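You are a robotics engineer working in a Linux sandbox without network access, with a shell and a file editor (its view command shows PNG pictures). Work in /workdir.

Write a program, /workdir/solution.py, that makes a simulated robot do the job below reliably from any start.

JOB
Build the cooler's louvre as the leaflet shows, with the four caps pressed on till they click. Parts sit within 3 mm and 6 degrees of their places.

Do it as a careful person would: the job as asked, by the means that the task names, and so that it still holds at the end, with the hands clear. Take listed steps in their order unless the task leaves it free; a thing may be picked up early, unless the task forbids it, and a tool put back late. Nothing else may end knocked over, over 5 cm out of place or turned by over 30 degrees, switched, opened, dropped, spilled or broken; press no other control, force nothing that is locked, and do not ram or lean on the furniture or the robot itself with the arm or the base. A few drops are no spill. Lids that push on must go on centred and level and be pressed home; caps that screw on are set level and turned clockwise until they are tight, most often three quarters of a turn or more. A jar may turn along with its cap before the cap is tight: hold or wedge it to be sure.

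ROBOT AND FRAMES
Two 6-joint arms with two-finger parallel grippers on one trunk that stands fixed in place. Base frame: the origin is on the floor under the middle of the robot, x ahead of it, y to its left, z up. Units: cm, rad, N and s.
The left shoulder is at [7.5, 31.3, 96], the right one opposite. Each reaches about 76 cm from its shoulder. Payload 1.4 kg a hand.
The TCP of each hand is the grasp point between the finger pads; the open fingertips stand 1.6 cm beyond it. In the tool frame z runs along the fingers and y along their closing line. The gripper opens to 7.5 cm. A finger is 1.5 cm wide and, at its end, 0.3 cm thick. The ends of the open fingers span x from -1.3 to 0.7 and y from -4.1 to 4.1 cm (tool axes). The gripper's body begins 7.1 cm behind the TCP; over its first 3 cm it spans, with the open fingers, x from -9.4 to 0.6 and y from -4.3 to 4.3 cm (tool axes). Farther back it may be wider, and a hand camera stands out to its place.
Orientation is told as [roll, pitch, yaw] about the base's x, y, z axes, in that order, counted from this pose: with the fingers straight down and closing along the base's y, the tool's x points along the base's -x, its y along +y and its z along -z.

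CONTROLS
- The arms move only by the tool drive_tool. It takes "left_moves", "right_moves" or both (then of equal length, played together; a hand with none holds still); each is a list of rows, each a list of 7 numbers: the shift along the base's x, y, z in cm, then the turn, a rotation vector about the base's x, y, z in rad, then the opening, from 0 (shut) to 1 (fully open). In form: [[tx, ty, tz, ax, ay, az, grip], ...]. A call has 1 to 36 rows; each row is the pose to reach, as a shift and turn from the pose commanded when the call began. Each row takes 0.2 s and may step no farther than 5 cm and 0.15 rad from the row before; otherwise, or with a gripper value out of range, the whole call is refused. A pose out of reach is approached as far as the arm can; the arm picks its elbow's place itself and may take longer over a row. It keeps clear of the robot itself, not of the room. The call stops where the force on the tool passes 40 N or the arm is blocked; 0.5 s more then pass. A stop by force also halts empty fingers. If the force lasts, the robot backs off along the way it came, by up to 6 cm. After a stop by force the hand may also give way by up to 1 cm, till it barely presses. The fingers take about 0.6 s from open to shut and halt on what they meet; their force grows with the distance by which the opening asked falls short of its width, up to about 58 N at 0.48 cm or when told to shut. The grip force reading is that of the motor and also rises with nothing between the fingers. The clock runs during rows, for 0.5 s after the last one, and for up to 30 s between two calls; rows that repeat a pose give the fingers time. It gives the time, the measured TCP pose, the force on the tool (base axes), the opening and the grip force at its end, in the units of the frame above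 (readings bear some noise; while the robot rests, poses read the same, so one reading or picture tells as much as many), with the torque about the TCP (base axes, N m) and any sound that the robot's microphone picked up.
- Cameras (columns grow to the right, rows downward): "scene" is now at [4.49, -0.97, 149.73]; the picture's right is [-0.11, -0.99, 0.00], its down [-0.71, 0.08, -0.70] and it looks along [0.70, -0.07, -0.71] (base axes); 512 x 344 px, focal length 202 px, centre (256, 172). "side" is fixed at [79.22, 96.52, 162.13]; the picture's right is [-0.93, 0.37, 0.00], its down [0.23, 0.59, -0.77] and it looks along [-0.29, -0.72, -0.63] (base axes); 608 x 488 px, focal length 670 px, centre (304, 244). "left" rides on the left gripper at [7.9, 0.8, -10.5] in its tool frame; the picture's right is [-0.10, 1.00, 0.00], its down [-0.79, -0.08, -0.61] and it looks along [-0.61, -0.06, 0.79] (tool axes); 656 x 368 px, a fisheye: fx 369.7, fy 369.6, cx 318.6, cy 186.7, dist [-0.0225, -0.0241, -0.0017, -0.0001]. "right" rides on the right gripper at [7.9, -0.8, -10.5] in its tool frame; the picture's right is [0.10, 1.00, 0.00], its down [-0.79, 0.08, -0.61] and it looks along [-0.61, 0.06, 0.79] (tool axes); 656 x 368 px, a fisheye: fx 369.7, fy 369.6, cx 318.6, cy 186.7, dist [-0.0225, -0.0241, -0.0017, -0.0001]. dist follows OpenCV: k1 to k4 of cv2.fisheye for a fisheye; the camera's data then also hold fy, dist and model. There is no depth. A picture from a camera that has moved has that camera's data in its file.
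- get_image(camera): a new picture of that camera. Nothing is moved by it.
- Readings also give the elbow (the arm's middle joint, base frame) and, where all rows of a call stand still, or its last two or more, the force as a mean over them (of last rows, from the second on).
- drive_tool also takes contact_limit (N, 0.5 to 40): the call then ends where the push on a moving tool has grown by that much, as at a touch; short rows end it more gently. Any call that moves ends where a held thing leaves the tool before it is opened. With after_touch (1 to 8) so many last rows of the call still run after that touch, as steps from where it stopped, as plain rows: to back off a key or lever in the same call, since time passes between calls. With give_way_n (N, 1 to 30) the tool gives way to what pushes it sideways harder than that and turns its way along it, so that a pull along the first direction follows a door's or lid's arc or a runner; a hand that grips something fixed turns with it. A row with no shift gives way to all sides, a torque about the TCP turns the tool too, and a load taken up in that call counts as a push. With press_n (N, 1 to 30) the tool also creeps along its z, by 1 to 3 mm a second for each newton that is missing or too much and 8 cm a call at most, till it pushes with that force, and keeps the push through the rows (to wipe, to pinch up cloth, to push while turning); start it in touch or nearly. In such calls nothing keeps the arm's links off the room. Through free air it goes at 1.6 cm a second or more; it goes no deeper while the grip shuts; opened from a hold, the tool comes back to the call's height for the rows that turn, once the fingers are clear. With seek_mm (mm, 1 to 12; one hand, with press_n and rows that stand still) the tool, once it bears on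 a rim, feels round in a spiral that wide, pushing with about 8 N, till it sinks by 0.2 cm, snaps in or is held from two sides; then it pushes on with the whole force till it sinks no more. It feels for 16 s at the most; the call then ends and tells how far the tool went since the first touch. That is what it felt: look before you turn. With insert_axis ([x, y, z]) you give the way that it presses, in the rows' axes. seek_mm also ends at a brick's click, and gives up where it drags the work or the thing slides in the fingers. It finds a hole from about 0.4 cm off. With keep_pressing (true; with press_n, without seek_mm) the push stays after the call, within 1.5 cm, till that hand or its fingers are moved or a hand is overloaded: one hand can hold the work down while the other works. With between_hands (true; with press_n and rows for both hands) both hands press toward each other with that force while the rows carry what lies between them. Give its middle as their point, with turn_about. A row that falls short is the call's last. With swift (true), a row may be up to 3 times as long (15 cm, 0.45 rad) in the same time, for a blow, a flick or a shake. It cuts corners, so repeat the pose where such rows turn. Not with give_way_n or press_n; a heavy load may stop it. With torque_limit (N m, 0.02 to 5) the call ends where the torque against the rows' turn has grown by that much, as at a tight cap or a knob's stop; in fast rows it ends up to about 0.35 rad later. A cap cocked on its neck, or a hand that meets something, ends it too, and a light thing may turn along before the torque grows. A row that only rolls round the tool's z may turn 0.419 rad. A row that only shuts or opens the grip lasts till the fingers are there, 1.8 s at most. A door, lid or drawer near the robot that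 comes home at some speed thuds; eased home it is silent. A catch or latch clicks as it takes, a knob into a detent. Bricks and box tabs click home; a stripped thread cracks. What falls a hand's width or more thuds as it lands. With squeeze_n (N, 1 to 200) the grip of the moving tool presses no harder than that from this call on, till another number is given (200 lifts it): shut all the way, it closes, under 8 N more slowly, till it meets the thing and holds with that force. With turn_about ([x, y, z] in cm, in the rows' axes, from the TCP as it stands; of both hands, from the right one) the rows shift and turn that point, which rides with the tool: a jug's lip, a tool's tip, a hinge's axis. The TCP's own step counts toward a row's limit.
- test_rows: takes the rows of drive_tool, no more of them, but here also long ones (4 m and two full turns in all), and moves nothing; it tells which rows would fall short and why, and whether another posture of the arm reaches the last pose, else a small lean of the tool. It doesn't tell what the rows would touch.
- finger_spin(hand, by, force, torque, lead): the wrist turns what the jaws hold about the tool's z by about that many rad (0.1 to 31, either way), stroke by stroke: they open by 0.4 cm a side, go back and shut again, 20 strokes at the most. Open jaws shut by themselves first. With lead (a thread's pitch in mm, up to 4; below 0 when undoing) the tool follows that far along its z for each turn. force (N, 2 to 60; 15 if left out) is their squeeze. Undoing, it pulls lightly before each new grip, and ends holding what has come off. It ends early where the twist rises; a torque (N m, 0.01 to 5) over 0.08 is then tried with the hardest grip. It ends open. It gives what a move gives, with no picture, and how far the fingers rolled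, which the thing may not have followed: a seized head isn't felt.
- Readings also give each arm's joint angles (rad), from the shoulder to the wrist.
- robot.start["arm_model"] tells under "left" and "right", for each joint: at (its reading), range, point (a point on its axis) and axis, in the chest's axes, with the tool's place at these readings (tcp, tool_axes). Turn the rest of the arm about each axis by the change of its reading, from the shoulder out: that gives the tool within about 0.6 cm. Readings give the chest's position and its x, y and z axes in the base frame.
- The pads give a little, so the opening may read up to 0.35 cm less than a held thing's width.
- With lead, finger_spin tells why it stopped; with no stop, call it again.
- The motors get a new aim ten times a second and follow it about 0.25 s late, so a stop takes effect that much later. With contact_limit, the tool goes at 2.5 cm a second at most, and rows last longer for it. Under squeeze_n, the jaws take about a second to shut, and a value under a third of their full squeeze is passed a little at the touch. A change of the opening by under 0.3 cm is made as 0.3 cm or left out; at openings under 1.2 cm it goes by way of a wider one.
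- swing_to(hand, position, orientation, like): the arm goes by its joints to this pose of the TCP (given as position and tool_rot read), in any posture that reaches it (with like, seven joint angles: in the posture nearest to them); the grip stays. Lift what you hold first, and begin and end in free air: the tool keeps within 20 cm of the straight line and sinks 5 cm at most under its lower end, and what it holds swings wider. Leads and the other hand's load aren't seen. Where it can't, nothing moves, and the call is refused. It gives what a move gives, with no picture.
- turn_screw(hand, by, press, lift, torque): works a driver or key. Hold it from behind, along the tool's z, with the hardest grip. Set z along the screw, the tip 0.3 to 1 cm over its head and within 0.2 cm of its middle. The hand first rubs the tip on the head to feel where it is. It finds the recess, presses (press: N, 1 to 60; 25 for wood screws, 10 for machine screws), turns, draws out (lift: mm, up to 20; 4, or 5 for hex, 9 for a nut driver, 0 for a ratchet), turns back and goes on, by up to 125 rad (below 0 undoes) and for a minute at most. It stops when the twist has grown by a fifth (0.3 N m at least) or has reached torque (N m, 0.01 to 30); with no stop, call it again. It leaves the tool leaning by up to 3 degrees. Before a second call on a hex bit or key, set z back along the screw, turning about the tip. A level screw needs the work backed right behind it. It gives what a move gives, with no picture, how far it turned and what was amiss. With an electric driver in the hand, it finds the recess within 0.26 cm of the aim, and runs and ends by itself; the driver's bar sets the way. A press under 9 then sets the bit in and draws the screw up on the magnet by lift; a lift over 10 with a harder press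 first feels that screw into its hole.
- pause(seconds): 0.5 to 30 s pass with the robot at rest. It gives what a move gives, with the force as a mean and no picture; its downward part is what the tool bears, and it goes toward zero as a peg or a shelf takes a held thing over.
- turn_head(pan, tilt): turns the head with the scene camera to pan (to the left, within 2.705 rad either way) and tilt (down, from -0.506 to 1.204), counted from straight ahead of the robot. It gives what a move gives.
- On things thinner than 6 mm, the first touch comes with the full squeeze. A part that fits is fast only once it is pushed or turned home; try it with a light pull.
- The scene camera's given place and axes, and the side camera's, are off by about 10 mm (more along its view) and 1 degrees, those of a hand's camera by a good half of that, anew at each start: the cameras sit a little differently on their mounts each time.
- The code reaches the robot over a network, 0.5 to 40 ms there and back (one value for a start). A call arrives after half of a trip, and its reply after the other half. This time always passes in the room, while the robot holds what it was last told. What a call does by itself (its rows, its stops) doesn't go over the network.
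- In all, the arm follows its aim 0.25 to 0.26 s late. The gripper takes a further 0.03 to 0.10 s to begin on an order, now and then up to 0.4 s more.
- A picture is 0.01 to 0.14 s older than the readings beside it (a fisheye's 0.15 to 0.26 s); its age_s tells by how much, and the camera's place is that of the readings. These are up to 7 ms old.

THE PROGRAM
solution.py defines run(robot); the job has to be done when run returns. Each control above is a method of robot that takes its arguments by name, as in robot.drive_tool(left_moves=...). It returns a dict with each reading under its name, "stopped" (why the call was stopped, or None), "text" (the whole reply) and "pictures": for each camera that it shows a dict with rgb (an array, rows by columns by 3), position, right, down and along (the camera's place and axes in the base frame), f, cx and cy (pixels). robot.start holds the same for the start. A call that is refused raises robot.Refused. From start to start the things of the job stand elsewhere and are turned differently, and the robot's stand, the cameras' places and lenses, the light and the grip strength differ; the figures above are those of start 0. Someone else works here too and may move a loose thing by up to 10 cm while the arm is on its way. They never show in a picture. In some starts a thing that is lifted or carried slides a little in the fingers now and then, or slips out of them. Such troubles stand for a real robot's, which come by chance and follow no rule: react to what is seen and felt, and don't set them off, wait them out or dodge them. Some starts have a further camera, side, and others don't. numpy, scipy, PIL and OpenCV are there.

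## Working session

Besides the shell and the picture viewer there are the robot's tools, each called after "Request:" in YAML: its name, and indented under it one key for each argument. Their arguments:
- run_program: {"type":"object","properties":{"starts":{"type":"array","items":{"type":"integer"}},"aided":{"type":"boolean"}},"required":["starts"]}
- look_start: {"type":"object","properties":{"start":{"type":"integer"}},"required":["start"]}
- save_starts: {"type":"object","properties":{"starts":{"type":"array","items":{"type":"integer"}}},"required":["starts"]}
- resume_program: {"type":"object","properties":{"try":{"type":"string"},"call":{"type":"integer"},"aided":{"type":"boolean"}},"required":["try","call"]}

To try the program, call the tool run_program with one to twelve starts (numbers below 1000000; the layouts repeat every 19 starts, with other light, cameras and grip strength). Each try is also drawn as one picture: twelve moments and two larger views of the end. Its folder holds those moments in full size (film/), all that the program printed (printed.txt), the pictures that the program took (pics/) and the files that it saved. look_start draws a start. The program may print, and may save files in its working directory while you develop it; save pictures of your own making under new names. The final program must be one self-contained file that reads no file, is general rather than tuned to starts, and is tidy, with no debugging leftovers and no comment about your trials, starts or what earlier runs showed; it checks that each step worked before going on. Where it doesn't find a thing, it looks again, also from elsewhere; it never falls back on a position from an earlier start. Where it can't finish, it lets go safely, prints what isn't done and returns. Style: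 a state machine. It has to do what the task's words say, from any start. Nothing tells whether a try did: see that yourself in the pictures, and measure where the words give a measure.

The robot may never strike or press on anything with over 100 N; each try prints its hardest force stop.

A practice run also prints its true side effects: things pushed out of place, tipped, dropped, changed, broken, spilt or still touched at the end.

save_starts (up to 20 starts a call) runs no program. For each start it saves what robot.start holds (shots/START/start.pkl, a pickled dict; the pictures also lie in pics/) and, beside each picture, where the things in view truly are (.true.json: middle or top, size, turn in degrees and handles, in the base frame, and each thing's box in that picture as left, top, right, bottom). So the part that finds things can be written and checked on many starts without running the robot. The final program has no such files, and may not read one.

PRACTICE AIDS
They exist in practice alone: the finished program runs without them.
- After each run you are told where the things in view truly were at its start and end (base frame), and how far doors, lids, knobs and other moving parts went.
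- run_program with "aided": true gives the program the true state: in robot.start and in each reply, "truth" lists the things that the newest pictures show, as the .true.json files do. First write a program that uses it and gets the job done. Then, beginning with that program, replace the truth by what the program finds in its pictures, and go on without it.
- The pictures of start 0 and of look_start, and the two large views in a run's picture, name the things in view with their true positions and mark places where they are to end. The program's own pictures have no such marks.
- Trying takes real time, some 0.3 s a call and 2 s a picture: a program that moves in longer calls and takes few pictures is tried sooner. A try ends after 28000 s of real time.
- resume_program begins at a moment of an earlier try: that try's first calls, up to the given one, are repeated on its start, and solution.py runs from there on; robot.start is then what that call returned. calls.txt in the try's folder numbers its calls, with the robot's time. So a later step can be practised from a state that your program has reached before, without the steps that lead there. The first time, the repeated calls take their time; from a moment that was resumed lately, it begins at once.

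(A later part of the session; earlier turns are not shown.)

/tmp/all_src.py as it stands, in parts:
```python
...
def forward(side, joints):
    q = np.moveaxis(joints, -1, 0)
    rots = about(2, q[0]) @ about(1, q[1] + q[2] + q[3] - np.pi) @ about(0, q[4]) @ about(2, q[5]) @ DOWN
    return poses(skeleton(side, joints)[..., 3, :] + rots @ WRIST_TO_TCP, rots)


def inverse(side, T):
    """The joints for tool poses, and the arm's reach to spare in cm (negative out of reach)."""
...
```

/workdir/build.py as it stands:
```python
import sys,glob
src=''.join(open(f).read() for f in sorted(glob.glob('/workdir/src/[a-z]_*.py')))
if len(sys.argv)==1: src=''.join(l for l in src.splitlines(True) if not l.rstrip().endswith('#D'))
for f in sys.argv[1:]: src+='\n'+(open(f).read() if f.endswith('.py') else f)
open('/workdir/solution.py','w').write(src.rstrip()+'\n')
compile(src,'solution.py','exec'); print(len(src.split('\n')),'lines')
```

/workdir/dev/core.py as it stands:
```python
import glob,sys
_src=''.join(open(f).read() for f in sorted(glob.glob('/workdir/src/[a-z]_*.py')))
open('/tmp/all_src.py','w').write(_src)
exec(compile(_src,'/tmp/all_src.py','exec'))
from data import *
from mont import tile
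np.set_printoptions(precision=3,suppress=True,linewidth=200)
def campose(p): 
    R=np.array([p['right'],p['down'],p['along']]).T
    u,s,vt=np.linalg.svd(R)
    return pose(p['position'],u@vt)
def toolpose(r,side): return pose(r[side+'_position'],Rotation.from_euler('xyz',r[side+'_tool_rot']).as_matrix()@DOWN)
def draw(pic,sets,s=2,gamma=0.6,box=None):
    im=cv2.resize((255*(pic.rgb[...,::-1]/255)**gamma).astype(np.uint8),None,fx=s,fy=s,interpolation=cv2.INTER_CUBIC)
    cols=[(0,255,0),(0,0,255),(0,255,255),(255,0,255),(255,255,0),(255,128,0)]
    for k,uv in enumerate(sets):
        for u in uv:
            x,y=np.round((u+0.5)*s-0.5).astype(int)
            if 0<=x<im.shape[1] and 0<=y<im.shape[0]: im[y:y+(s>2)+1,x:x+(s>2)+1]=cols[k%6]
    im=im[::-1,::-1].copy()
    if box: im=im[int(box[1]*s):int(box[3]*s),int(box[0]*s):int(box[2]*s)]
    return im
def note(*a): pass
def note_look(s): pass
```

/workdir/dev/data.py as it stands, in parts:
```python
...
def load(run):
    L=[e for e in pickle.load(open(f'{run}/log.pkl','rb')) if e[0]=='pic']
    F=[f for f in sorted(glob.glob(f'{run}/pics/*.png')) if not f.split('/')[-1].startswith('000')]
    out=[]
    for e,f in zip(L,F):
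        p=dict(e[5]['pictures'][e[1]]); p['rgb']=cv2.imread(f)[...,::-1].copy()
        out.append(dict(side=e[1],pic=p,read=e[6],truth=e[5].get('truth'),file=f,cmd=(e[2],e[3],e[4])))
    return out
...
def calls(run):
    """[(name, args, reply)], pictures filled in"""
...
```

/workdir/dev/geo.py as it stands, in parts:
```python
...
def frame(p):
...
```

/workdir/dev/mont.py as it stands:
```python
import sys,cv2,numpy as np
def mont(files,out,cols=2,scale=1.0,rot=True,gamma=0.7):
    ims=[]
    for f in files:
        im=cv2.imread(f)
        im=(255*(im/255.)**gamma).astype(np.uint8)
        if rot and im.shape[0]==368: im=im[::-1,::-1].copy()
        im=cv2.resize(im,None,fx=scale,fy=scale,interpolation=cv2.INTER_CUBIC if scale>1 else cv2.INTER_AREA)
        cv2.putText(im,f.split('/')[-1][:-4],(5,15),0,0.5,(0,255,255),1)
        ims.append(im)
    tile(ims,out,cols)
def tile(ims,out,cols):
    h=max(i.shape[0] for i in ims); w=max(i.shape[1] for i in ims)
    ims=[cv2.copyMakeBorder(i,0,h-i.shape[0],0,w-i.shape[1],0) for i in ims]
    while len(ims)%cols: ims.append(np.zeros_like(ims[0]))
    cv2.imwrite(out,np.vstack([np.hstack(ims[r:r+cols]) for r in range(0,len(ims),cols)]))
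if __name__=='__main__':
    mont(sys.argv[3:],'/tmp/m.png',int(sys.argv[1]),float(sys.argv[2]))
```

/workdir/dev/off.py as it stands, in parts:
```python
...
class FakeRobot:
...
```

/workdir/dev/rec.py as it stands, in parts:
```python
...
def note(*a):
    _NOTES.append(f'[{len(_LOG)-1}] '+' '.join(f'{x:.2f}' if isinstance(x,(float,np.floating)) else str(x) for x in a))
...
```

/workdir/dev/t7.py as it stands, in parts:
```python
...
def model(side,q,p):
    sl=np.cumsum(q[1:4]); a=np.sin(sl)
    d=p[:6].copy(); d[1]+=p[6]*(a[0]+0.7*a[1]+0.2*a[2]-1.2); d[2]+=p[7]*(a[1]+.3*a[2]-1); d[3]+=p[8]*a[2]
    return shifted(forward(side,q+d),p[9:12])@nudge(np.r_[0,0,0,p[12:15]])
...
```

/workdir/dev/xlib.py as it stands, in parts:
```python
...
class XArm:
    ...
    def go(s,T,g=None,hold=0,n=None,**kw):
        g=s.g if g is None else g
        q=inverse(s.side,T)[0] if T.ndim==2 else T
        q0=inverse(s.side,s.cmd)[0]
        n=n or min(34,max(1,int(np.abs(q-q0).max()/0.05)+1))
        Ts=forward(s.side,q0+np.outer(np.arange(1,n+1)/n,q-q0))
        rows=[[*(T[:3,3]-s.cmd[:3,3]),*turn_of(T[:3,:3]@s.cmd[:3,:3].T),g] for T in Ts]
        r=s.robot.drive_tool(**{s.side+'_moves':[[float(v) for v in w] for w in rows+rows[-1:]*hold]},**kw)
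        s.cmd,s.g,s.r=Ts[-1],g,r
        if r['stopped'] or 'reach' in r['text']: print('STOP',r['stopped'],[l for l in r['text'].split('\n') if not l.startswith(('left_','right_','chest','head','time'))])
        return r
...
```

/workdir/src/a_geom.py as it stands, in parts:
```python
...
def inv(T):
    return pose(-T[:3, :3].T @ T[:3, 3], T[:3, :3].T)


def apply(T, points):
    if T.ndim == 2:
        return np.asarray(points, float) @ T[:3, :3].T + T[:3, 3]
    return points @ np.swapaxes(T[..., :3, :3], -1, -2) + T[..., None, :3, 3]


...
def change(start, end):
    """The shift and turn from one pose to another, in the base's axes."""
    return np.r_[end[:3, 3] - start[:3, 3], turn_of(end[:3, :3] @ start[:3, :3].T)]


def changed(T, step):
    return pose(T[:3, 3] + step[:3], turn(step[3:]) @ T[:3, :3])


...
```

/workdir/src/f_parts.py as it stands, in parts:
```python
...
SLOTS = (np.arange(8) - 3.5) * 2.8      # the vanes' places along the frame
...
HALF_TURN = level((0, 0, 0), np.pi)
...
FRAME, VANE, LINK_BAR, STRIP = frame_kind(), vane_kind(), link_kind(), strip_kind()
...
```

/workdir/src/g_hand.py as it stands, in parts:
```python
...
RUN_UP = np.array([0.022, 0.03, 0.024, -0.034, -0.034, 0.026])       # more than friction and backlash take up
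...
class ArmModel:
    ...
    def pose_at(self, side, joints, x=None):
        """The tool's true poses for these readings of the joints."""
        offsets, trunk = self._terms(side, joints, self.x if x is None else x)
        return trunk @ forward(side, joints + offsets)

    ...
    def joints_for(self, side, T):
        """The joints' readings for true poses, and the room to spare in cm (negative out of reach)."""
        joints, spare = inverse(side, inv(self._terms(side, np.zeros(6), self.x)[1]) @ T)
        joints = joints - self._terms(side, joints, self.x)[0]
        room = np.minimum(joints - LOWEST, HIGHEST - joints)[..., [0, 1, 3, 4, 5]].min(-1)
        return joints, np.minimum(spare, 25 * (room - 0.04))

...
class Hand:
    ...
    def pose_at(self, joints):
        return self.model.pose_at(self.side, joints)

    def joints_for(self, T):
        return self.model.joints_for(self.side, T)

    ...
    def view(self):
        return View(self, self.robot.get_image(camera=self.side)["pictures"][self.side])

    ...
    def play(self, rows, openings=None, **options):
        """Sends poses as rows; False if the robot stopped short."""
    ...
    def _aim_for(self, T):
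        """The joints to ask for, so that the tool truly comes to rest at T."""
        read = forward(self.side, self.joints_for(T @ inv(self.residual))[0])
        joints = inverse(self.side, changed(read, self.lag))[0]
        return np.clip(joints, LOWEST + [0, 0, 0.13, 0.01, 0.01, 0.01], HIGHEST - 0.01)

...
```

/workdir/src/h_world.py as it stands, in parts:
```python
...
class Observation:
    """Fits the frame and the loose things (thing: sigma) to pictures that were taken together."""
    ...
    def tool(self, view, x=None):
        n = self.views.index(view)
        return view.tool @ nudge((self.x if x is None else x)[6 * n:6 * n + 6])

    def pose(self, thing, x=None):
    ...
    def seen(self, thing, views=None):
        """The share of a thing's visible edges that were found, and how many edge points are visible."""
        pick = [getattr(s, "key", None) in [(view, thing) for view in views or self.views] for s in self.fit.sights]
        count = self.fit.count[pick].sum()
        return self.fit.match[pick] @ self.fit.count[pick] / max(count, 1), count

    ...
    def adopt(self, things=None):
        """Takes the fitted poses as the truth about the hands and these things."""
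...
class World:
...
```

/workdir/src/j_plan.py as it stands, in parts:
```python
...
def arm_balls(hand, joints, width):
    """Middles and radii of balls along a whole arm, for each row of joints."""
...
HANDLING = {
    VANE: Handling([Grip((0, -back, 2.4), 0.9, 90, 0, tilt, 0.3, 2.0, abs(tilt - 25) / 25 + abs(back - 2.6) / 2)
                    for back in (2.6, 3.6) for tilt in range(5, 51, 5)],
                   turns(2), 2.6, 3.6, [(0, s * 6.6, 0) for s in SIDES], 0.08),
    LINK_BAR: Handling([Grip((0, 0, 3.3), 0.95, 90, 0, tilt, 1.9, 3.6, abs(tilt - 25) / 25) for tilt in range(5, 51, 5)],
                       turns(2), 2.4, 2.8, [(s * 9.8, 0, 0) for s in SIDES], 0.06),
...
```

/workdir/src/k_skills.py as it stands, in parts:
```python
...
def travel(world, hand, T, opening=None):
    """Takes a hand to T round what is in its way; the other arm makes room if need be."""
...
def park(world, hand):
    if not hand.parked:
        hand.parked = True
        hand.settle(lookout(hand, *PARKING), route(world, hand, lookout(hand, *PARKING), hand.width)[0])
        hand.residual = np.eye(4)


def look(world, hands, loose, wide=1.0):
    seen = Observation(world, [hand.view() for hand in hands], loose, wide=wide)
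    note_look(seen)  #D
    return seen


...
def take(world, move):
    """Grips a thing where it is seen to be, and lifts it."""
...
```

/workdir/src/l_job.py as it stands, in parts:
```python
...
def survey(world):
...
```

```bash
cd /workdir/dev && cat > t15.py <<'E'
from core import *
L=pickle.load(open(f'../runs/{sys.argv[1]}/log.pkl','rb')); side=sys.argv[2]
aim=toolpose(L[0][2],side)
np.set_printoptions(precision=1,suppress=True,linewidth=200,sign=' ')
for n,(name,kw,r) in enumerate(L):
    if name=='drive_tool' and side+'_moves' in kw:
        rows=[changed(aim,np.array(m[:6])) for m in kw[side+'_moves']]; aim=rows[-1]; read=toolpose(r,side)
        if int(sys.argv[3])<=n<=int(sys.argv[4]):
            qa,qr=inverse(side,aim)[0],inverse(side,read)[0]
            print(n,len(rows),'aim',np.round(aim[:3,3],2).tolist(),'d(mm)',10*change(aim,read)[:3],'dq(mrad)',1000*(qr-qa),'q',np.round(qa,2).tolist())
        if r['stopped'] or 'out of reach' in r['text']:
            aim=read
            if int(sys.argv[3])<=n<=int(sys.argv[4]): print('   ',[l for l in r['text'].split('\n') if 'reach' in l])
E
python3 t15.py 011_start4 left 19 48; python3 t15.py 011_start12 left 26 34;  python3 t15.py 011_start12 right 26 34; cat x2.py xlib.py
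```

```text
19 16 aim [48.73, 23.91, 82.98] d(mm) [ 1.1 -0.2  4.2] dq(mrad) [-0.6 -8.1 -5.2  7.9  0.2 -4.3] q [-0.14, 0.48, 1.64, 0.53, -0.02, -0.05]
21 9 aim [49.02, 23.77, 80.43] d(mm) [ 1.4 -0.6  3.5] dq(mrad) [-3.4 -5.9 -5.3  6.   5.9 -2.5] q [-0.15, 0.55, 1.64, 0.47, 0.01, -0.04]
23 7 aim [49.02, 23.84, 77.86] d(mm) [ 0.8 -1.   1.5] dq(mrad) [-3.4 -0.6 -7.   8.3  5.2  5.3] q [-0.15, 0.61, 1.66, 0.39, 0.01, -0.04]
24 2 aim [49.02, 23.84, 77.86] d(mm) [ 1.1 -1.2  1.1] dq(mrad) [-2.1 -0.2 -4.8  2.8  0.5  4.1] q [-0.15, 0.61, 1.66, 0.39, 0.01, -0.04]
25 7 aim [48.98, 23.78, 82.19] d(mm) [-2.4 -0.1 -5. ] dq(mrad) [-2.1  9.4  4.7 -2.9  2.4 -1.2] q [-0.15, 0.52, 1.61, 0.54, -0.0, -0.04]
27 15 aim [50.82, 5.15, 82.89] d(mm) [-0.7 -0.2  2.5] dq(mrad) [-2.6 -3.8 -3.8  9.1  4.  -3. ] q [-0.53, 0.79, 1.11, 0.8, 0.16, 0.38]
30 9 aim [51.04, 5.16, 82.18] d(mm) [ 0.4 -2.2  3.1] dq(mrad) [-4.8 -2.7 -6.8  4.5  3.6 -4. ] q [-0.53, 0.81, 1.11, 0.79, 0.17, 0.37]
33 9 aim [50.89, 5.35, 82.09] d(mm) [ 0.3 -0.9  5.5] dq(mrad) [-3.4 -8.8 -5.6  9.8  6.5 -1. ] q [-0.53, 0.81, 1.11, 0.79, 0.17, 0.37]
36 9 aim [50.94, 5.2, 81.85] d(mm) [-2.6 -0.6  2.2] dq(mrad) [ -4.3 -10.3   9.4   1.6   2.1  -0.4] q [-0.53, 0.81, 1.11, 0.78, 0.17, 0.37]
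39 9 aim [51.17, 5.03, 82.14] d(mm) [-0.8 -0.3  2.9] dq(mrad) [-2.4 -5.8 -1.7  8.   2.4 -3.5] q [-0.53, 0.82, 1.09, 0.79, 0.18, 0.37]
42 9 aim [50.99, 5.12, 82.14] d(mm) [-1.2  0.   2.6] dq(mrad) [-1.3 -8.   3.4  4.4 -0.6 -4.5] q [-0.53, 0.81, 1.11, 0.78, 0.17, 0.37]
45 9 aim [51.07, 5.24, 82.07] d(mm) [-0.1 -1.1  5.3] dq(mrad) [ -3.2 -10.   -2.6   7.4   3.7   0.4] q [-0.53, 0.82, 1.1, 0.79, 0.18, 0.37]
48 9 aim [50.95, 5.23, 78.18] d(mm) [ 8.6 -4.9 20.8] dq(mrad) [ -3.5 -34.7 -11.   -1.1  12.6   4.3] q [-0.53, 0.88, 1.15, 0.68, 0.16, 0.37]
27 16 aim [51.49, -0.66, 83.32] d(mm) [ 0.3 -0.1  2.6] dq(mrad) [-1.1 -1.9 -6.2  6.6  2.9 -6. ] q [-0.62, 0.95, 0.81, 0.96, 0.22, 0.57]
30 9 aim [51.44, -0.86, 82.67] d(mm) [-2.4 -3.2 15.8] dq(mrad) [-17.3 -23.3 -16.   29.7  28.3 -20.4] q [-0.62, 0.97, 0.79, 0.97, 0.23, 0.56]
    ['left hand out of reach, approached as far as the arm can: row 5 (row 5: the arm would meet the other arm; short by 0.4 cm and 0.017 rad)']
33 9 aim [51.31, -0.99, 82.74] d(mm) [ 0.3 -4.  13.5] dq(mrad) [-12.8 -15.1 -21.   20.2  19.7 -20.1] q [-0.63, 0.96, 0.8, 0.96, 0.23, 0.56]
    ['left hand out of reach, approached as far as the arm can: row 6 (row 6: the arm would meet the other arm; short by 0.6 cm and 0.017 rad)']
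26 29 aim [51.87, -11.74, 90.41] d(mm) [ 0.2 -0.1  2.8] dq(mrad) [-1.5 -6.9  2.6 -3.5  3.1 -6.7] q [0.27, 0.53, 1.3, 0.88, 0.58, 1.4]
def run(robot):
    A=XArm(robot,'right')
    A.go(pose([32,-22,100],ori(10,5)),0.0,2)
    for P in (pose([54,-6,77],ori(24,25)),pose([58,-4,76.5],ori(24,35,90)),pose([42,-22,76],ori(10,0))):
        A.go(shifted(P,[-2,0,10]))
        for d in [0,-0.5,-1,-1.5,-2,-3,-4,-5,-3,-1,1]:
            r=A.go(shifted(P,[0,0,d]),hold=2)
            if r['stopped']: break
        A.go(shifted(P,[0,0,2]))
        A.go(shifted(P,[0,0,-3]),n=10,contact_limit=3)
        r=robot.drive_tool(right_moves=[[0,0,0,0,0,0,0]]*10,press_n=15,insert_axis=[0,0,-1]); print(r['text'].split('chest')[0][-420:],r['stopped'])
        A.r=r; r=robot.drive_tool(right_moves=[[0,0,2,0,0,0,0],[0,0,4,0,0,0,0],[0,0,6,0,0,0,0]]); A.r=r; A.cmd=A.read()
        A.go(shifted(P,[-2,0,10]))
def tool(r,side): return pose(r[side+'_position'],Rotation.from_euler('xyz',r[side+'_tool_rot']).as_matrix()@DOWN)
def ori(yaw,tilt,roll=0): return about(2,yaw*DEG)@about(1,-tilt*DEG)@about(2,roll*DEG)@DOWN
class XArm:
    def __init__(s,robot,side): s.robot,s.side,s.cmd,s.g,s.r=robot,side,tool(robot.start,side),1.0,robot.start
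    def read(s): return tool(s.r,s.side)
    def go(s,T,g=None,hold=0,n=None,**kw):
        g=s.g if g is None else g
        q=inverse(s.side,T)[0] if T.ndim==2 else T
        q0=inverse(s.side,s.cmd)[0]
        n=n or min(34,max(1,int(np.abs(q-q0).max()/0.05)+1))
        Ts=forward(s.side,q0+np.outer(np.arange(1,n+1)/n,q-q0))
        rows=[[*(T[:3,3]-s.cmd[:3,3]),*turn_of(T[:3,:3]@s.cmd[:3,:3].T),g] for T in Ts]
        r=s.robot.drive_tool(**{s.side+'_moves':[[float(v) for v in w] for w in rows+rows[-1:]*hold]},**kw)
        s.cmd,s.g,s.r=Ts[-1],g,r
        if r['stopped'] or 'reach' in r['text']: print('STOP',r['stopped'],[l for l in r['text'].split('\n') if not l.startswith(('left_','right_','chest','head','time'))])
        return r
    def pic(s): return s.robot.get_image(camera=s.side)
```

```bash
cd /workdir/dev && cat x1.py; python3 t15.py 007_start0 right 1 70 | cut -c1-135; python3 t15.py 007_start0 left 1 70 | cut -c1-135 | head -5
```

```text
def tool(r,side): return pose(r[side+'_position'],Rotation.from_euler('xyz',r[side+'_tool_rot']).as_matrix()@DOWN)
def ori(yaw,tilt,roll=0): return about(2,yaw*DEG)@about(1,-tilt*DEG)@about(2,roll*DEG)@DOWN
def run(robot):
    side='right'; S={'cmd':tool(robot.start,side),'g':1.0}
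    def go(q,g=None,hold=0):
        g=S['g'] if g is None else g
        q0=inverse(side,S['cmd'])[0]
        n=max(1,int(np.abs(q-q0).max()/0.05)+1)
        Ts=forward(side,q0+np.outer(np.arange(1,n+1)/n,q-q0))
        rows=[[*(T[:3,3]-S['cmd'][:3,3]),*turn_of(T[:3,:3]@S['cmd'][:3,:3].T),g] for T in Ts]
        r=robot.drive_tool(right_moves=[[float(v) for v in w] for w in rows+rows[-1:]*hold])
        S['cmd'],S['g']=Ts[-1],g
        if r['stopped'] or 'reach' in r['text']: print(r['text'])
        return r
    go(inverse(side,pose([32,-22,100],ori(10,5)))[0],0.0,2); robot.get_image(camera=side)
    for P in (pose([50,-8,87],ori(20,15)),pose([60,-6,87],ori(24,38))):
        q=inverse(side,P)[0]; go(q,1.0,2); robot.get_image(camera=side)
        sg=np.array([1,1,-1,1,1,1])
        for a in [2,4,8,12,16,14,12,10,8,6,4,0,-8,-16,-14,-12,-10,-8,-6,-4,0]:
            r=go(q+sg*a*1e-3,hold=1); robot.get_image(camera=side)
            print(a,np.round((inverse(side,tool(r,side))[0]-q)*sg*1000,1),r['right_wrist_force'])
        for k in range(2):
            r=robot.pause(seconds=2); print(np.round((inverse(side,tool(r,side))[0]-q)*sg*1000,1))
    print(r['text'])
1 17 aim [32.0, -22.0, 100.0] d(mm) [ 0.1 -0.2 -1. ] dq(mrad) [-2.3  0.8  3.3 -3.   2.  -1.3] q [0.29, 0.09, 1.4, 1.56, -0.01, -0.11]
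3 18 aim [50.0, -8.0, 87.0] d(mm) [-1.3 -1.8  1.6] dq(mrad) [-2.9 -6.5  5.1  5.   2.4 -0.2] q [0.46, 0.86, 0.78, 1.24, -0.03, -0.11]
5 2 aim [49.93, -7.9, 86.96] d(mm) [-0.2 -1.3  1.9] dq(mrad) [-2.5 -5.6  2.3  2.8  0.3 -1.7] q [0.47, 0.87, 0.78, 1.24, -0.03, -0.11]
7 2 aim [49.86, -7.79, 86.91] d(mm) [-0.2 -1.4  2.8] dq(mrad) [-2.  -8.7  4.7  1.5 -1.8 -4.1] q [0.47, 0.87, 0.77, 1.24, -0.03, -0.11]
9 2 aim [49.72, -7.59, 86.82] d(mm) [ 0.2 -1.7  2.6] dq(mrad) [-2.8 -9.4  7.  -1.4 -1.8 -1.6] q [0.47, 0.87, 0.77, 1.25, -0.02, -0.1]
11 2 aim [49.58, -7.39, 86.74] d(mm) [ 1.  -2.1  1.8] dq(mrad) [-3.8 -6.7  5.  -2.3 -4.1 -4.7] q [0.48, 0.88, 0.77, 1.25, -0.02, -0.1]
13 2 aim [49.44, -7.18, 86.65] d(mm) [ 0.9 -2.1  2.5] dq(mrad) [-2.7 -8.7  6.  -2.4 -6.6 -4.1] q [0.48, 0.88, 0.76, 1.26, -0.01, -0.09]
15 2 aim [49.51, -7.28, 86.69] d(mm) [-0.  -1.1  2.4] dq(mrad) [-0.9 -7.9  5.  -0.4 -3.1  0. ] q [0.48, 0.88, 0.76, 1.25, -0.02, -0.1]
17 2 aim [49.58, -7.39, 86.74] d(mm) [-0.  -0.1  1.3] dq(mrad) [ 0.7 -6.3  6.4 -4.1 -2.8  0.5] q [0.48, 0.88, 0.77, 1.25, -0.02, -0.1]
19 2 aim [49.65, -7.49, 86.78] d(mm) [-0.3 -0.6  0.1] dq(mrad) [-0.4 -4.5  7.8 -4.4 -0.4  3.6] q [0.47, 0.87, 0.77, 1.25, -0.02, -0.1]
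21 2 aim [49.72, -7.59, 86.82] d(mm) [-1.   0.5 -0.2] dq(mrad) [ 1.4 -1.1  2.9  0.1  2.   2.9] q [0.47, 0.87, 0.77, 1.25, -0.02, -0.1]
23 2 aim [49.79, -7.69, 86.87] d(mm) [-1.6  1.2 -0.8] dq(mrad) [ 2.8  0.6  1.7  1.5  4.2  5.5] q [0.47, 0.87, 0.77, 1.25, -0.02, -0.1]
25 2 aim [49.86, -7.79, 86.91] d(mm) [-1.6  1.1 -2.3] dq(mrad) [ 3.1  4.2  1.3  0.7  2.4  4.2] q [0.47, 0.87, 0.77, 1.24, -0.03, -0.11]
27 2 aim [50.0, -8.0, 87.0] d(mm) [-2.2  1.4 -3.1] dq(mrad) [ 3.9  5.3  2.2  1.2  2.2  0.8] q [0.46, 0.86, 0.78, 1.24, -0.03, -0.11]
29 2 aim [50.27, -8.41, 87.18] d(mm) [-2.2  1.1 -4.1] dq(mrad) [ 4.4  7.6  1.6  1.6 -0.4  1.7] q [0.46, 0.86, 0.79, 1.23, -0.04, -0.12]
31 2 aim [50.54, -8.83, 87.35] d(mm) [-2.6  1.2 -5. ] dq(mrad) [ 4.2  5.9  8.5 -3.9  1.5  2.4] q [0.45, 0.85, 0.79, 1.22, -0.05, -0.13]
33 2 aim [50.47, -8.73, 87.31] d(mm) [-1.9  0.8 -3.2] dq(mrad) [ 3.1  2.   8.5 -4.1  0.  -0.4] q [0.45, 0.85, 0.79, 1.23, -0.04, -0.12]
35 2 aim [50.41, -8.62, 87.27] d(mm) [-1.7  0.  -3.2] dq(mrad) [ 2.3 -0.8 13.7 -8.3 -2.8 -1.6] q [0.45, 0.85, 0.79, 1.23, -0.04, -0.12]
37 2 aim [50.34, -8.52, 87.22] d(mm) [-1.4 -0.6 -0.7] dq(mrad) [ 1.  -2.3  6.7  0.  -3.2 -2.4] q [0.45, 0.85, 0.79, 1.23, -0.04, -0.12]
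39 2 aim [50.27, -8.41, 87.18] d(mm) [-0.8 -1.6 -0.4] dq(mrad) [-0.4 -4.5  9.3 -2.5 -5.3 -1.1] q [0.46, 0.86, 0.79, 1.23, -0.04, -0.12]
41 2 aim [50.2, -8.31, 87.13] d(mm) [ 0.5 -1.5  1.2] dq(mrad) [-0.9 -2.8  0.4  1.7 -7.3 -2.6] q [0.46, 0.86, 0.78, 1.23, -0.04, -0.12]
43 2 aim [50.14, -8.21, 87.09] d(mm) [ 0.8 -1.8  1.9] dq(mrad) [-1.8 -3.5 -1.1  2.8 -7.9 -3.8] q [0.46, 0.86, 0.78, 1.24, -0.03, -0.11]
45 2 aim [50.0, -8.0, 87.0] d(mm) [ 1.3 -1.5  2.7] dq(mrad) [-1.3 -4.  -3.1  2.8 -8.  -1.5] q [0.46, 0.86, 0.78, 1.24, -0.03, -0.11]
49 12 aim [60.0, -6.0, 87.0] d(mm) [-1.7  0.8  1.4] dq(mrad) [ 4.2 -9.2 12.  -4.6 -7.8 -4.8] q [0.42, 0.91, 0.81, 0.76, 0.0, 0.0]
51 2 aim [59.93, -5.87, 86.94] d(mm) [-1.4  1.5  1.5] dq(mrad) [ 5.2 -8.5 11.1 -6.4 -7.  -2.1] q [0.42, 0.91, 0.8, 0.77, 0.0, 0.0]
53 2 aim [59.86, -5.75, 86.87] d(mm) [ 0.1 -0.1  2.7] dq(mrad) [ 0.3 -5.9  1.7  0.4 -2.3 -1.8] q [0.42, 0.91, 0.8, 0.77, 0.0, 0.0]
55 2 aim [59.73, -5.5, 86.74] d(mm) [ 0.6 -1.1  4.1] dq(mrad) [ -1.1 -10.5   6.5  -3.8  -5.7  -6.3] q [0.43, 0.92, 0.8, 0.77, 0.01, 0.0
57 2 aim [59.59, -5.25, 86.62] d(mm) [ 0.8 -1.9  4.4] dq(mrad) [ -1.7 -10.6   4.8  -0.9  -7.4  -3.4] q [0.43, 0.92, 0.79, 0.78, 0.01, 0
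59 2 aim [59.44, -5.0, 86.49] d(mm) [ 1.1 -1.7  4.6] dq(mrad) [ -2.5 -13.5  11.1  -8.2  -3.8  -2.8] q [0.43, 0.92, 0.79, 0.78, 0.02, 0.
61 2 aim [59.52, -5.12, 86.55] d(mm) [ 0.9 -1.5  4.2] dq(mrad) [ -2.7 -11.    7.3  -5.   -0.5   0.9] q [0.43, 0.92, 0.79, 0.78, 0.01, 0
63 2 aim [59.59, -5.25, 86.62] d(mm) [ 0.4 -0.   2.5] dq(mrad) [-0.3 -6.9  5.5 -5.3  0.   1. ] q [0.43, 0.92, 0.79, 0.78, 0.01, 0.01]
65 2 aim [59.66, -5.37, 86.68] d(mm) [ 0.2  0.5  1.5] dq(mrad) [ 0.1 -3.7  3.  -3.9  3.   4.2] q [0.43, 0.92, 0.8, 0.77, 0.01, 0.01]
67 2 aim [59.73, -5.5, 86.74] d(mm) [-0.4  0.9  0.4] dq(mrad) [ 1.1 -2.9  5.1 -4.9  2.4  1.6] q [0.43, 0.92, 0.8, 0.77, 0.01, 0.01]
69 2 aim [59.79, -5.62, 86.81] d(mm) [-0.8  1.6 -0.4] dq(mrad) [ 2.  -0.9  3.6 -3.3  5.   4.4] q [0.42, 0.91, 0.8, 0.77, 0.01, 0.01]
```

```bash
cd /workdir && cat > dev/x5.py <<'E'
def run(robot):
    W=World(robot); survey(W); h=W.hands[0]
    T=W.frame.T@pose([SLOTS[3],0,5.0])@HANDLING[VANE].grips[4].T
    if h.joints_for(T)[1]<0: T=W.frame.T@HALF_TURN@pose([-SLOTS[3],0,5.0])@HANDLING[VANE].grips[4].T
    travel(W,h,T,0.0); look(W,[h],{}).adopt(); travel(W,h,T,0.0); look(W,[h],{}).adopt()
    goal=h._aim_for(T); rng=np.random.default_rng(0)
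    P={'fast':[1,1,1,.6,.3,.1,0,0],'slow':[.5,1,1,*np.linspace(.9,0,10),0],'slow6':[.3,.6,.6,*np.linspace(.55,0,10),0],
       'ease':[.5,1,1,.8,.6,.45,.33,.24,.17,.12,.08,.05,.03,.015,0,0],'vslow':[.3,.6,.8,.8,*np.linspace(.7,0,24),0],
       'dith':[.5,-.5,.4,-.35,.3,-.25,.2,-.15,.1,-.07,.04,0,0]}
    for name,p in P.items():
        R,U=[],[]
        for k in range(8):
            g=goal+rng.normal(0,.002,6)
            h.play(forward('left',g-np.outer(p,RUN_UP)))
            v=h.view(); seen=Observation(W,[v],{})
            R.append(change(h.aim,h.read)); U.append(change(h.pose_at(g)@h.residual,seen.tool(v)))
        R,U=np.array(R)*[10,10,10,1e3,1e3,1e3],np.array(U)*[10,10,10,1e3,1e3,1e3]
        note('RES',name,'read sd',R.std(0),'true sd',U.std(0),'diff sd',(U-R).std(0)[:3],'mean',R.mean(0)[:3])
    for h in W.hands: park(W,h)
E
python3 build.py dev/x5.py dev/rec.py
```

```text
1616 lines
```

Request:
run_program:
  starts: [4,0]

```text
start 4: the program ran to its end; ended at 246 s after 119 calls; force stops 0; side effects: none; picture: runs/012_start4/film.png
truly, at the start (base frame, cm): vane middle [54.0, 42.9, 76.4], turned -96.0 degrees; vane middle [53.7, 40.1, 76.4], turned -96.0 degrees; vane middle [53.4, 37.3, 76.4], turned -96.0 degrees; vane middle [53.1, 34.6, 76.4], turned -96.0 degrees; vane middle [52.8, 31.8, 76.4], turned -96.0 degrees; vane middle [52.5, 29.0, 76.4], turned -96.0 degrees; vane middle [52.2, 26.2, 76.4], turned -96.0 degrees; vane middle [51.9, 23.4, 76.4], turned -96.0 degrees; link bar middle [38.7, -22.0, 76.2], turned 67.0 degrees; keeper strip middle [47.8, -30.5, 75.8], turned -86.0 degrees; keeper strip middle [53.2, -30.1, 75.8], turned -86.0 degrees; press cap middle [66.8, 0.3, 74.9], turned 141.0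 degrees; press cap middle [54.7, -13.0, 74.9], turned 155.0 degrees; press cap middle [37.7, -8.9, 74.9], turned 115.0 degrees; press cap middle [62.6, -30.5, 74.9], turned 71.0 degrees; strip rest middle [50.5, -30.3, 74.7], turned -86.0 degrees
truly, at the end (base frame, cm): vane middle [54.0, 42.9, 76.4], turned -96.0 degrees; vane middle [53.7, 40.1, 76.4], turned -96.0 degrees; vane middle [53.4, 37.3, 76.4], turned -96.0 degrees; vane middle [53.1, 34.6, 76.4], turned -96.0 degrees; vane middle [52.8, 31.8, 76.4], turned -96.0 degrees; vane middle [52.5, 29.0, 76.4], turned -96.0 degrees; vane middle [52.2, 26.2, 76.4], turned -96.0 degrees; vane middle [51.9, 23.4, 76.4], turned -96.0 degrees; link bar middle [38.7, -22.0, 76.2], turned 67.0 degrees; keeper strip middle [47.8, -30.5, 75.8], turned -86.0 degrees; keeper strip middle [53.2, -30.1, 75.8], turned -86.0 degrees; press cap middle [66.8, 0.3, 74.9], turned 141.0 degrees; press cap middle [54.7, -13.0, 74.9], turned 155.0 degrees; press cap middle [37.7, -8.9, 74.9], turned 115.0 degrees; press cap middle [62.6, -30.5, 74.9], turned 71.0 degrees; strip rest middle [50.5, -30.3, 74.7], turned -86.0 degrees

start 0: the program ran to its end; ended at 243 s after 119 calls; force stops 0; side effects: none; picture: runs/012_start0/film.png
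truly, at the start (base frame, cm): vane middle [46.5, 36.9, 76.0], turned -62.0 degrees; vane middle [47.8, 34.4, 76.0], turned -62.0 degrees; vane middle [49.1, 31.9, 76.0], turned -62.0 degrees; vane middle [50.4, 29.5, 76.0], turned -62.0 degrees; vane middle [51.7, 27.0, 76.0], turned -62.0 degrees; vane middle [53.0, 24.5, 76.0], turned -62.0 degrees; vane middle [54.3, 22.0, 76.0], turned -62.0 degrees; vane middle [55.6, 19.6, 76.0], turned -62.0 degrees; link bar middle [40.4, -37.5, 75.8], turned 104.0 degrees; keeper strip middle [53.1, -31.7, 75.4], turned -98.0 degrees; keeper strip middle [58.5, -32.5, 75.4], turned -98.0 degrees; press cap middle [71.9, -31.8, 74.5], turned -5.0 degrees; press cap middle [44.6, -13.8, 74.5], turned -159.0 degrees; press cap middle [67.7, -20.5, 74.5], turned 95.0 degrees; press cap middle [64.1, -18.9, 74.5], turned 177.0 degrees; strip rest middle [55.8, -32.1, 74.3], turned -98.0 degrees
truly, at the end (base frame, cm): vane middle [46.5, 36.9, 76.0], turned -62.0 degrees; vane middle [47.8, 34.4, 76.0], turned -62.0 degrees; vane middle [49.1, 31.9, 76.0], turned -62.0 degrees; vane middle [50.4, 29.5, 76.0], turned -62.0 degrees; vane middle [51.7, 27.0, 76.0], turned -62.0 degrees; vane middle [53.0, 24.5, 76.0], turned -62.0 degrees; vane middle [54.3, 22.0, 76.0], turned -62.0 degrees; vane middle [55.6, 19.6, 76.0], turned -62.0 degrees; link bar middle [40.4, -37.5, 75.8], turned 104.0 degrees; keeper strip middle [53.1, -31.7, 75.4], turned -98.0 degrees; keeper strip middle [58.5, -32.5, 75.4], turned -98.0 degrees; press cap middle [71.9, -31.8, 74.5], turned -5.0 degrees; press cap middle [44.6, -13.8, 74.5], turned -159.0 degrees; press cap middle [67.7, -20.5, 74.5], turned 95.0 degrees; press cap middle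 [64.1, -18.9, 74.5], turned 177.0 degrees; vane stand middle [51.1, 28.2, 74.4], turned -62.0 degrees
```

```bash
cd /workdir/runs && grep -h RES 012*/notes.txt
```

```text
[38] RES fast read sd [0.79 0.8  2.4  1.74 3.61 1.2 ] true sd [0.7  0.71 2.35 1.83 3.52 1.45] diff sd [0.17 0.3  0.13] mean [-0.1  -0.65  2.93]
[54] RES slow read sd [0.35 0.54 0.68 1.96 2.44 1.57] true sd [0.47 0.41 0.8  1.86 2.23 1.57] diff sd [0.41 0.62 0.22] mean [-0.11 -0.99  2.67]
[70] RES slow6 read sd [0.42 0.4  1.33 2.64 3.53 2.07] true sd [0.63 0.42 1.66 3.33 3.14 1.85] diff sd [0.27 0.2  0.38] mean [-0.03 -0.73  2.76]
[86] RES ease read sd [0.36 0.38 1.1  2.53 1.32 1.71] true sd [0.39 0.4  1.19 2.85 1.16 1.3 ] diff sd [0.09 0.12 0.12] mean [-0.53 -0.68  1.26]
[102] RES vslow read sd [0.57 0.61 2.17 3.27 3.16 1.31] true sd [0.57 0.6  2.16 3.02 3.05 0.88] diff sd [0.12 0.11 0.09] mean [-0.58 -0.78  1.7 ]
[118] RES dith read sd [0.74 0.49 1.84 1.75 2.83 1.21] true sd [0.8  0.71 1.98 1.83 3.1  1.38] diff sd [0.18 0.27 0.16] mean [ 0.25  0.34 -0.02]
[38] RES fast read sd [0.78 0.52 0.82 2.44 0.93 2.45] true sd [0.76 0.62 0.85 2.33 1.27 2.53] diff sd [0.22 0.18 0.17] mean [ 0.22 -1.41  4.57]
[54] RES slow read sd [0.49 0.45 1.36 1.72 3.4  1.21] true sd [0.53 0.39 1.49 1.9  3.64 1.18] diff sd [0.21 0.33 0.28] mean [ 0.42 -0.88  4.  ]
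[70] RES slow6 read sd [0.75 0.5  1.04 2.   2.71 2.23] true sd [0.68 0.53 1.08 2.07 1.91 1.9 ] diff sd [0.16 0.25 0.11] mean [ 0.48 -1.13  4.08]
[86] RES ease read sd [0.24 0.7  0.77 1.4  1.95 1.37] true sd [0.32 0.65 0.76 1.32 1.92 1.58] diff sd [0.17 0.18 0.19] mean [ 0.38 -0.52  3.3 ]
[102] RES vslow read sd [0.28 0.54 0.72 2.45 2.65 1.34] true sd [0.27 0.62 0.74 2.51 2.85 1.69] diff sd [0.16 0.17 0.17] mean [ 0.43 -0.44  3.57]
[118] RES dith read sd [0.61 0.43 1.6  2.37 2.67 1.4 ] true sd [0.53 0.47 1.68 2.69 2.62 1.08] diff sd [0.17 0.27 0.1 ] mean [-0.48  0.73 -0.63]
```

```bash
cd /workdir/dev && cat > t16.py <<'E'
from off import *
L=calls('../runs/011_start12'); W=World(FakeRobot(L[0][2])); l,r=W.hands
W.hands[0].model.x[:]=0
for n in (27,30,33):
    l.take(L[n][2]); r.take(L[n][2])
    p,a=arm_balls(l,l.joints[None],l.width); q,b=arm_balls(r,r.joints[None],r.width)
    d=cdist(p[0],q[0])-a[:,None]-b; i,j=np.unravel_index(d.argmin(),d.shape)
    print(n,d.min(),i,j,apply(inv(l.T),p[0,i]),apply(inv(r.T),q[0,j]),r.width)
E
python3 t16.py
```

```text
27 4.762067456641115 25 114 [-6.375 -3.8   -7.8  ] [-2.491 -3.75  -0.4  ] 7.5
30 3.8854401693415426 14 19 [ -4.4   -0.   -16.63] [-8.4  0.  -7.8] 7.5
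33 3.8571514585540028 15 122 [-8.4 -3.8 -7.8] [-3.541 -3.75  -1.9  ] 7.5
```

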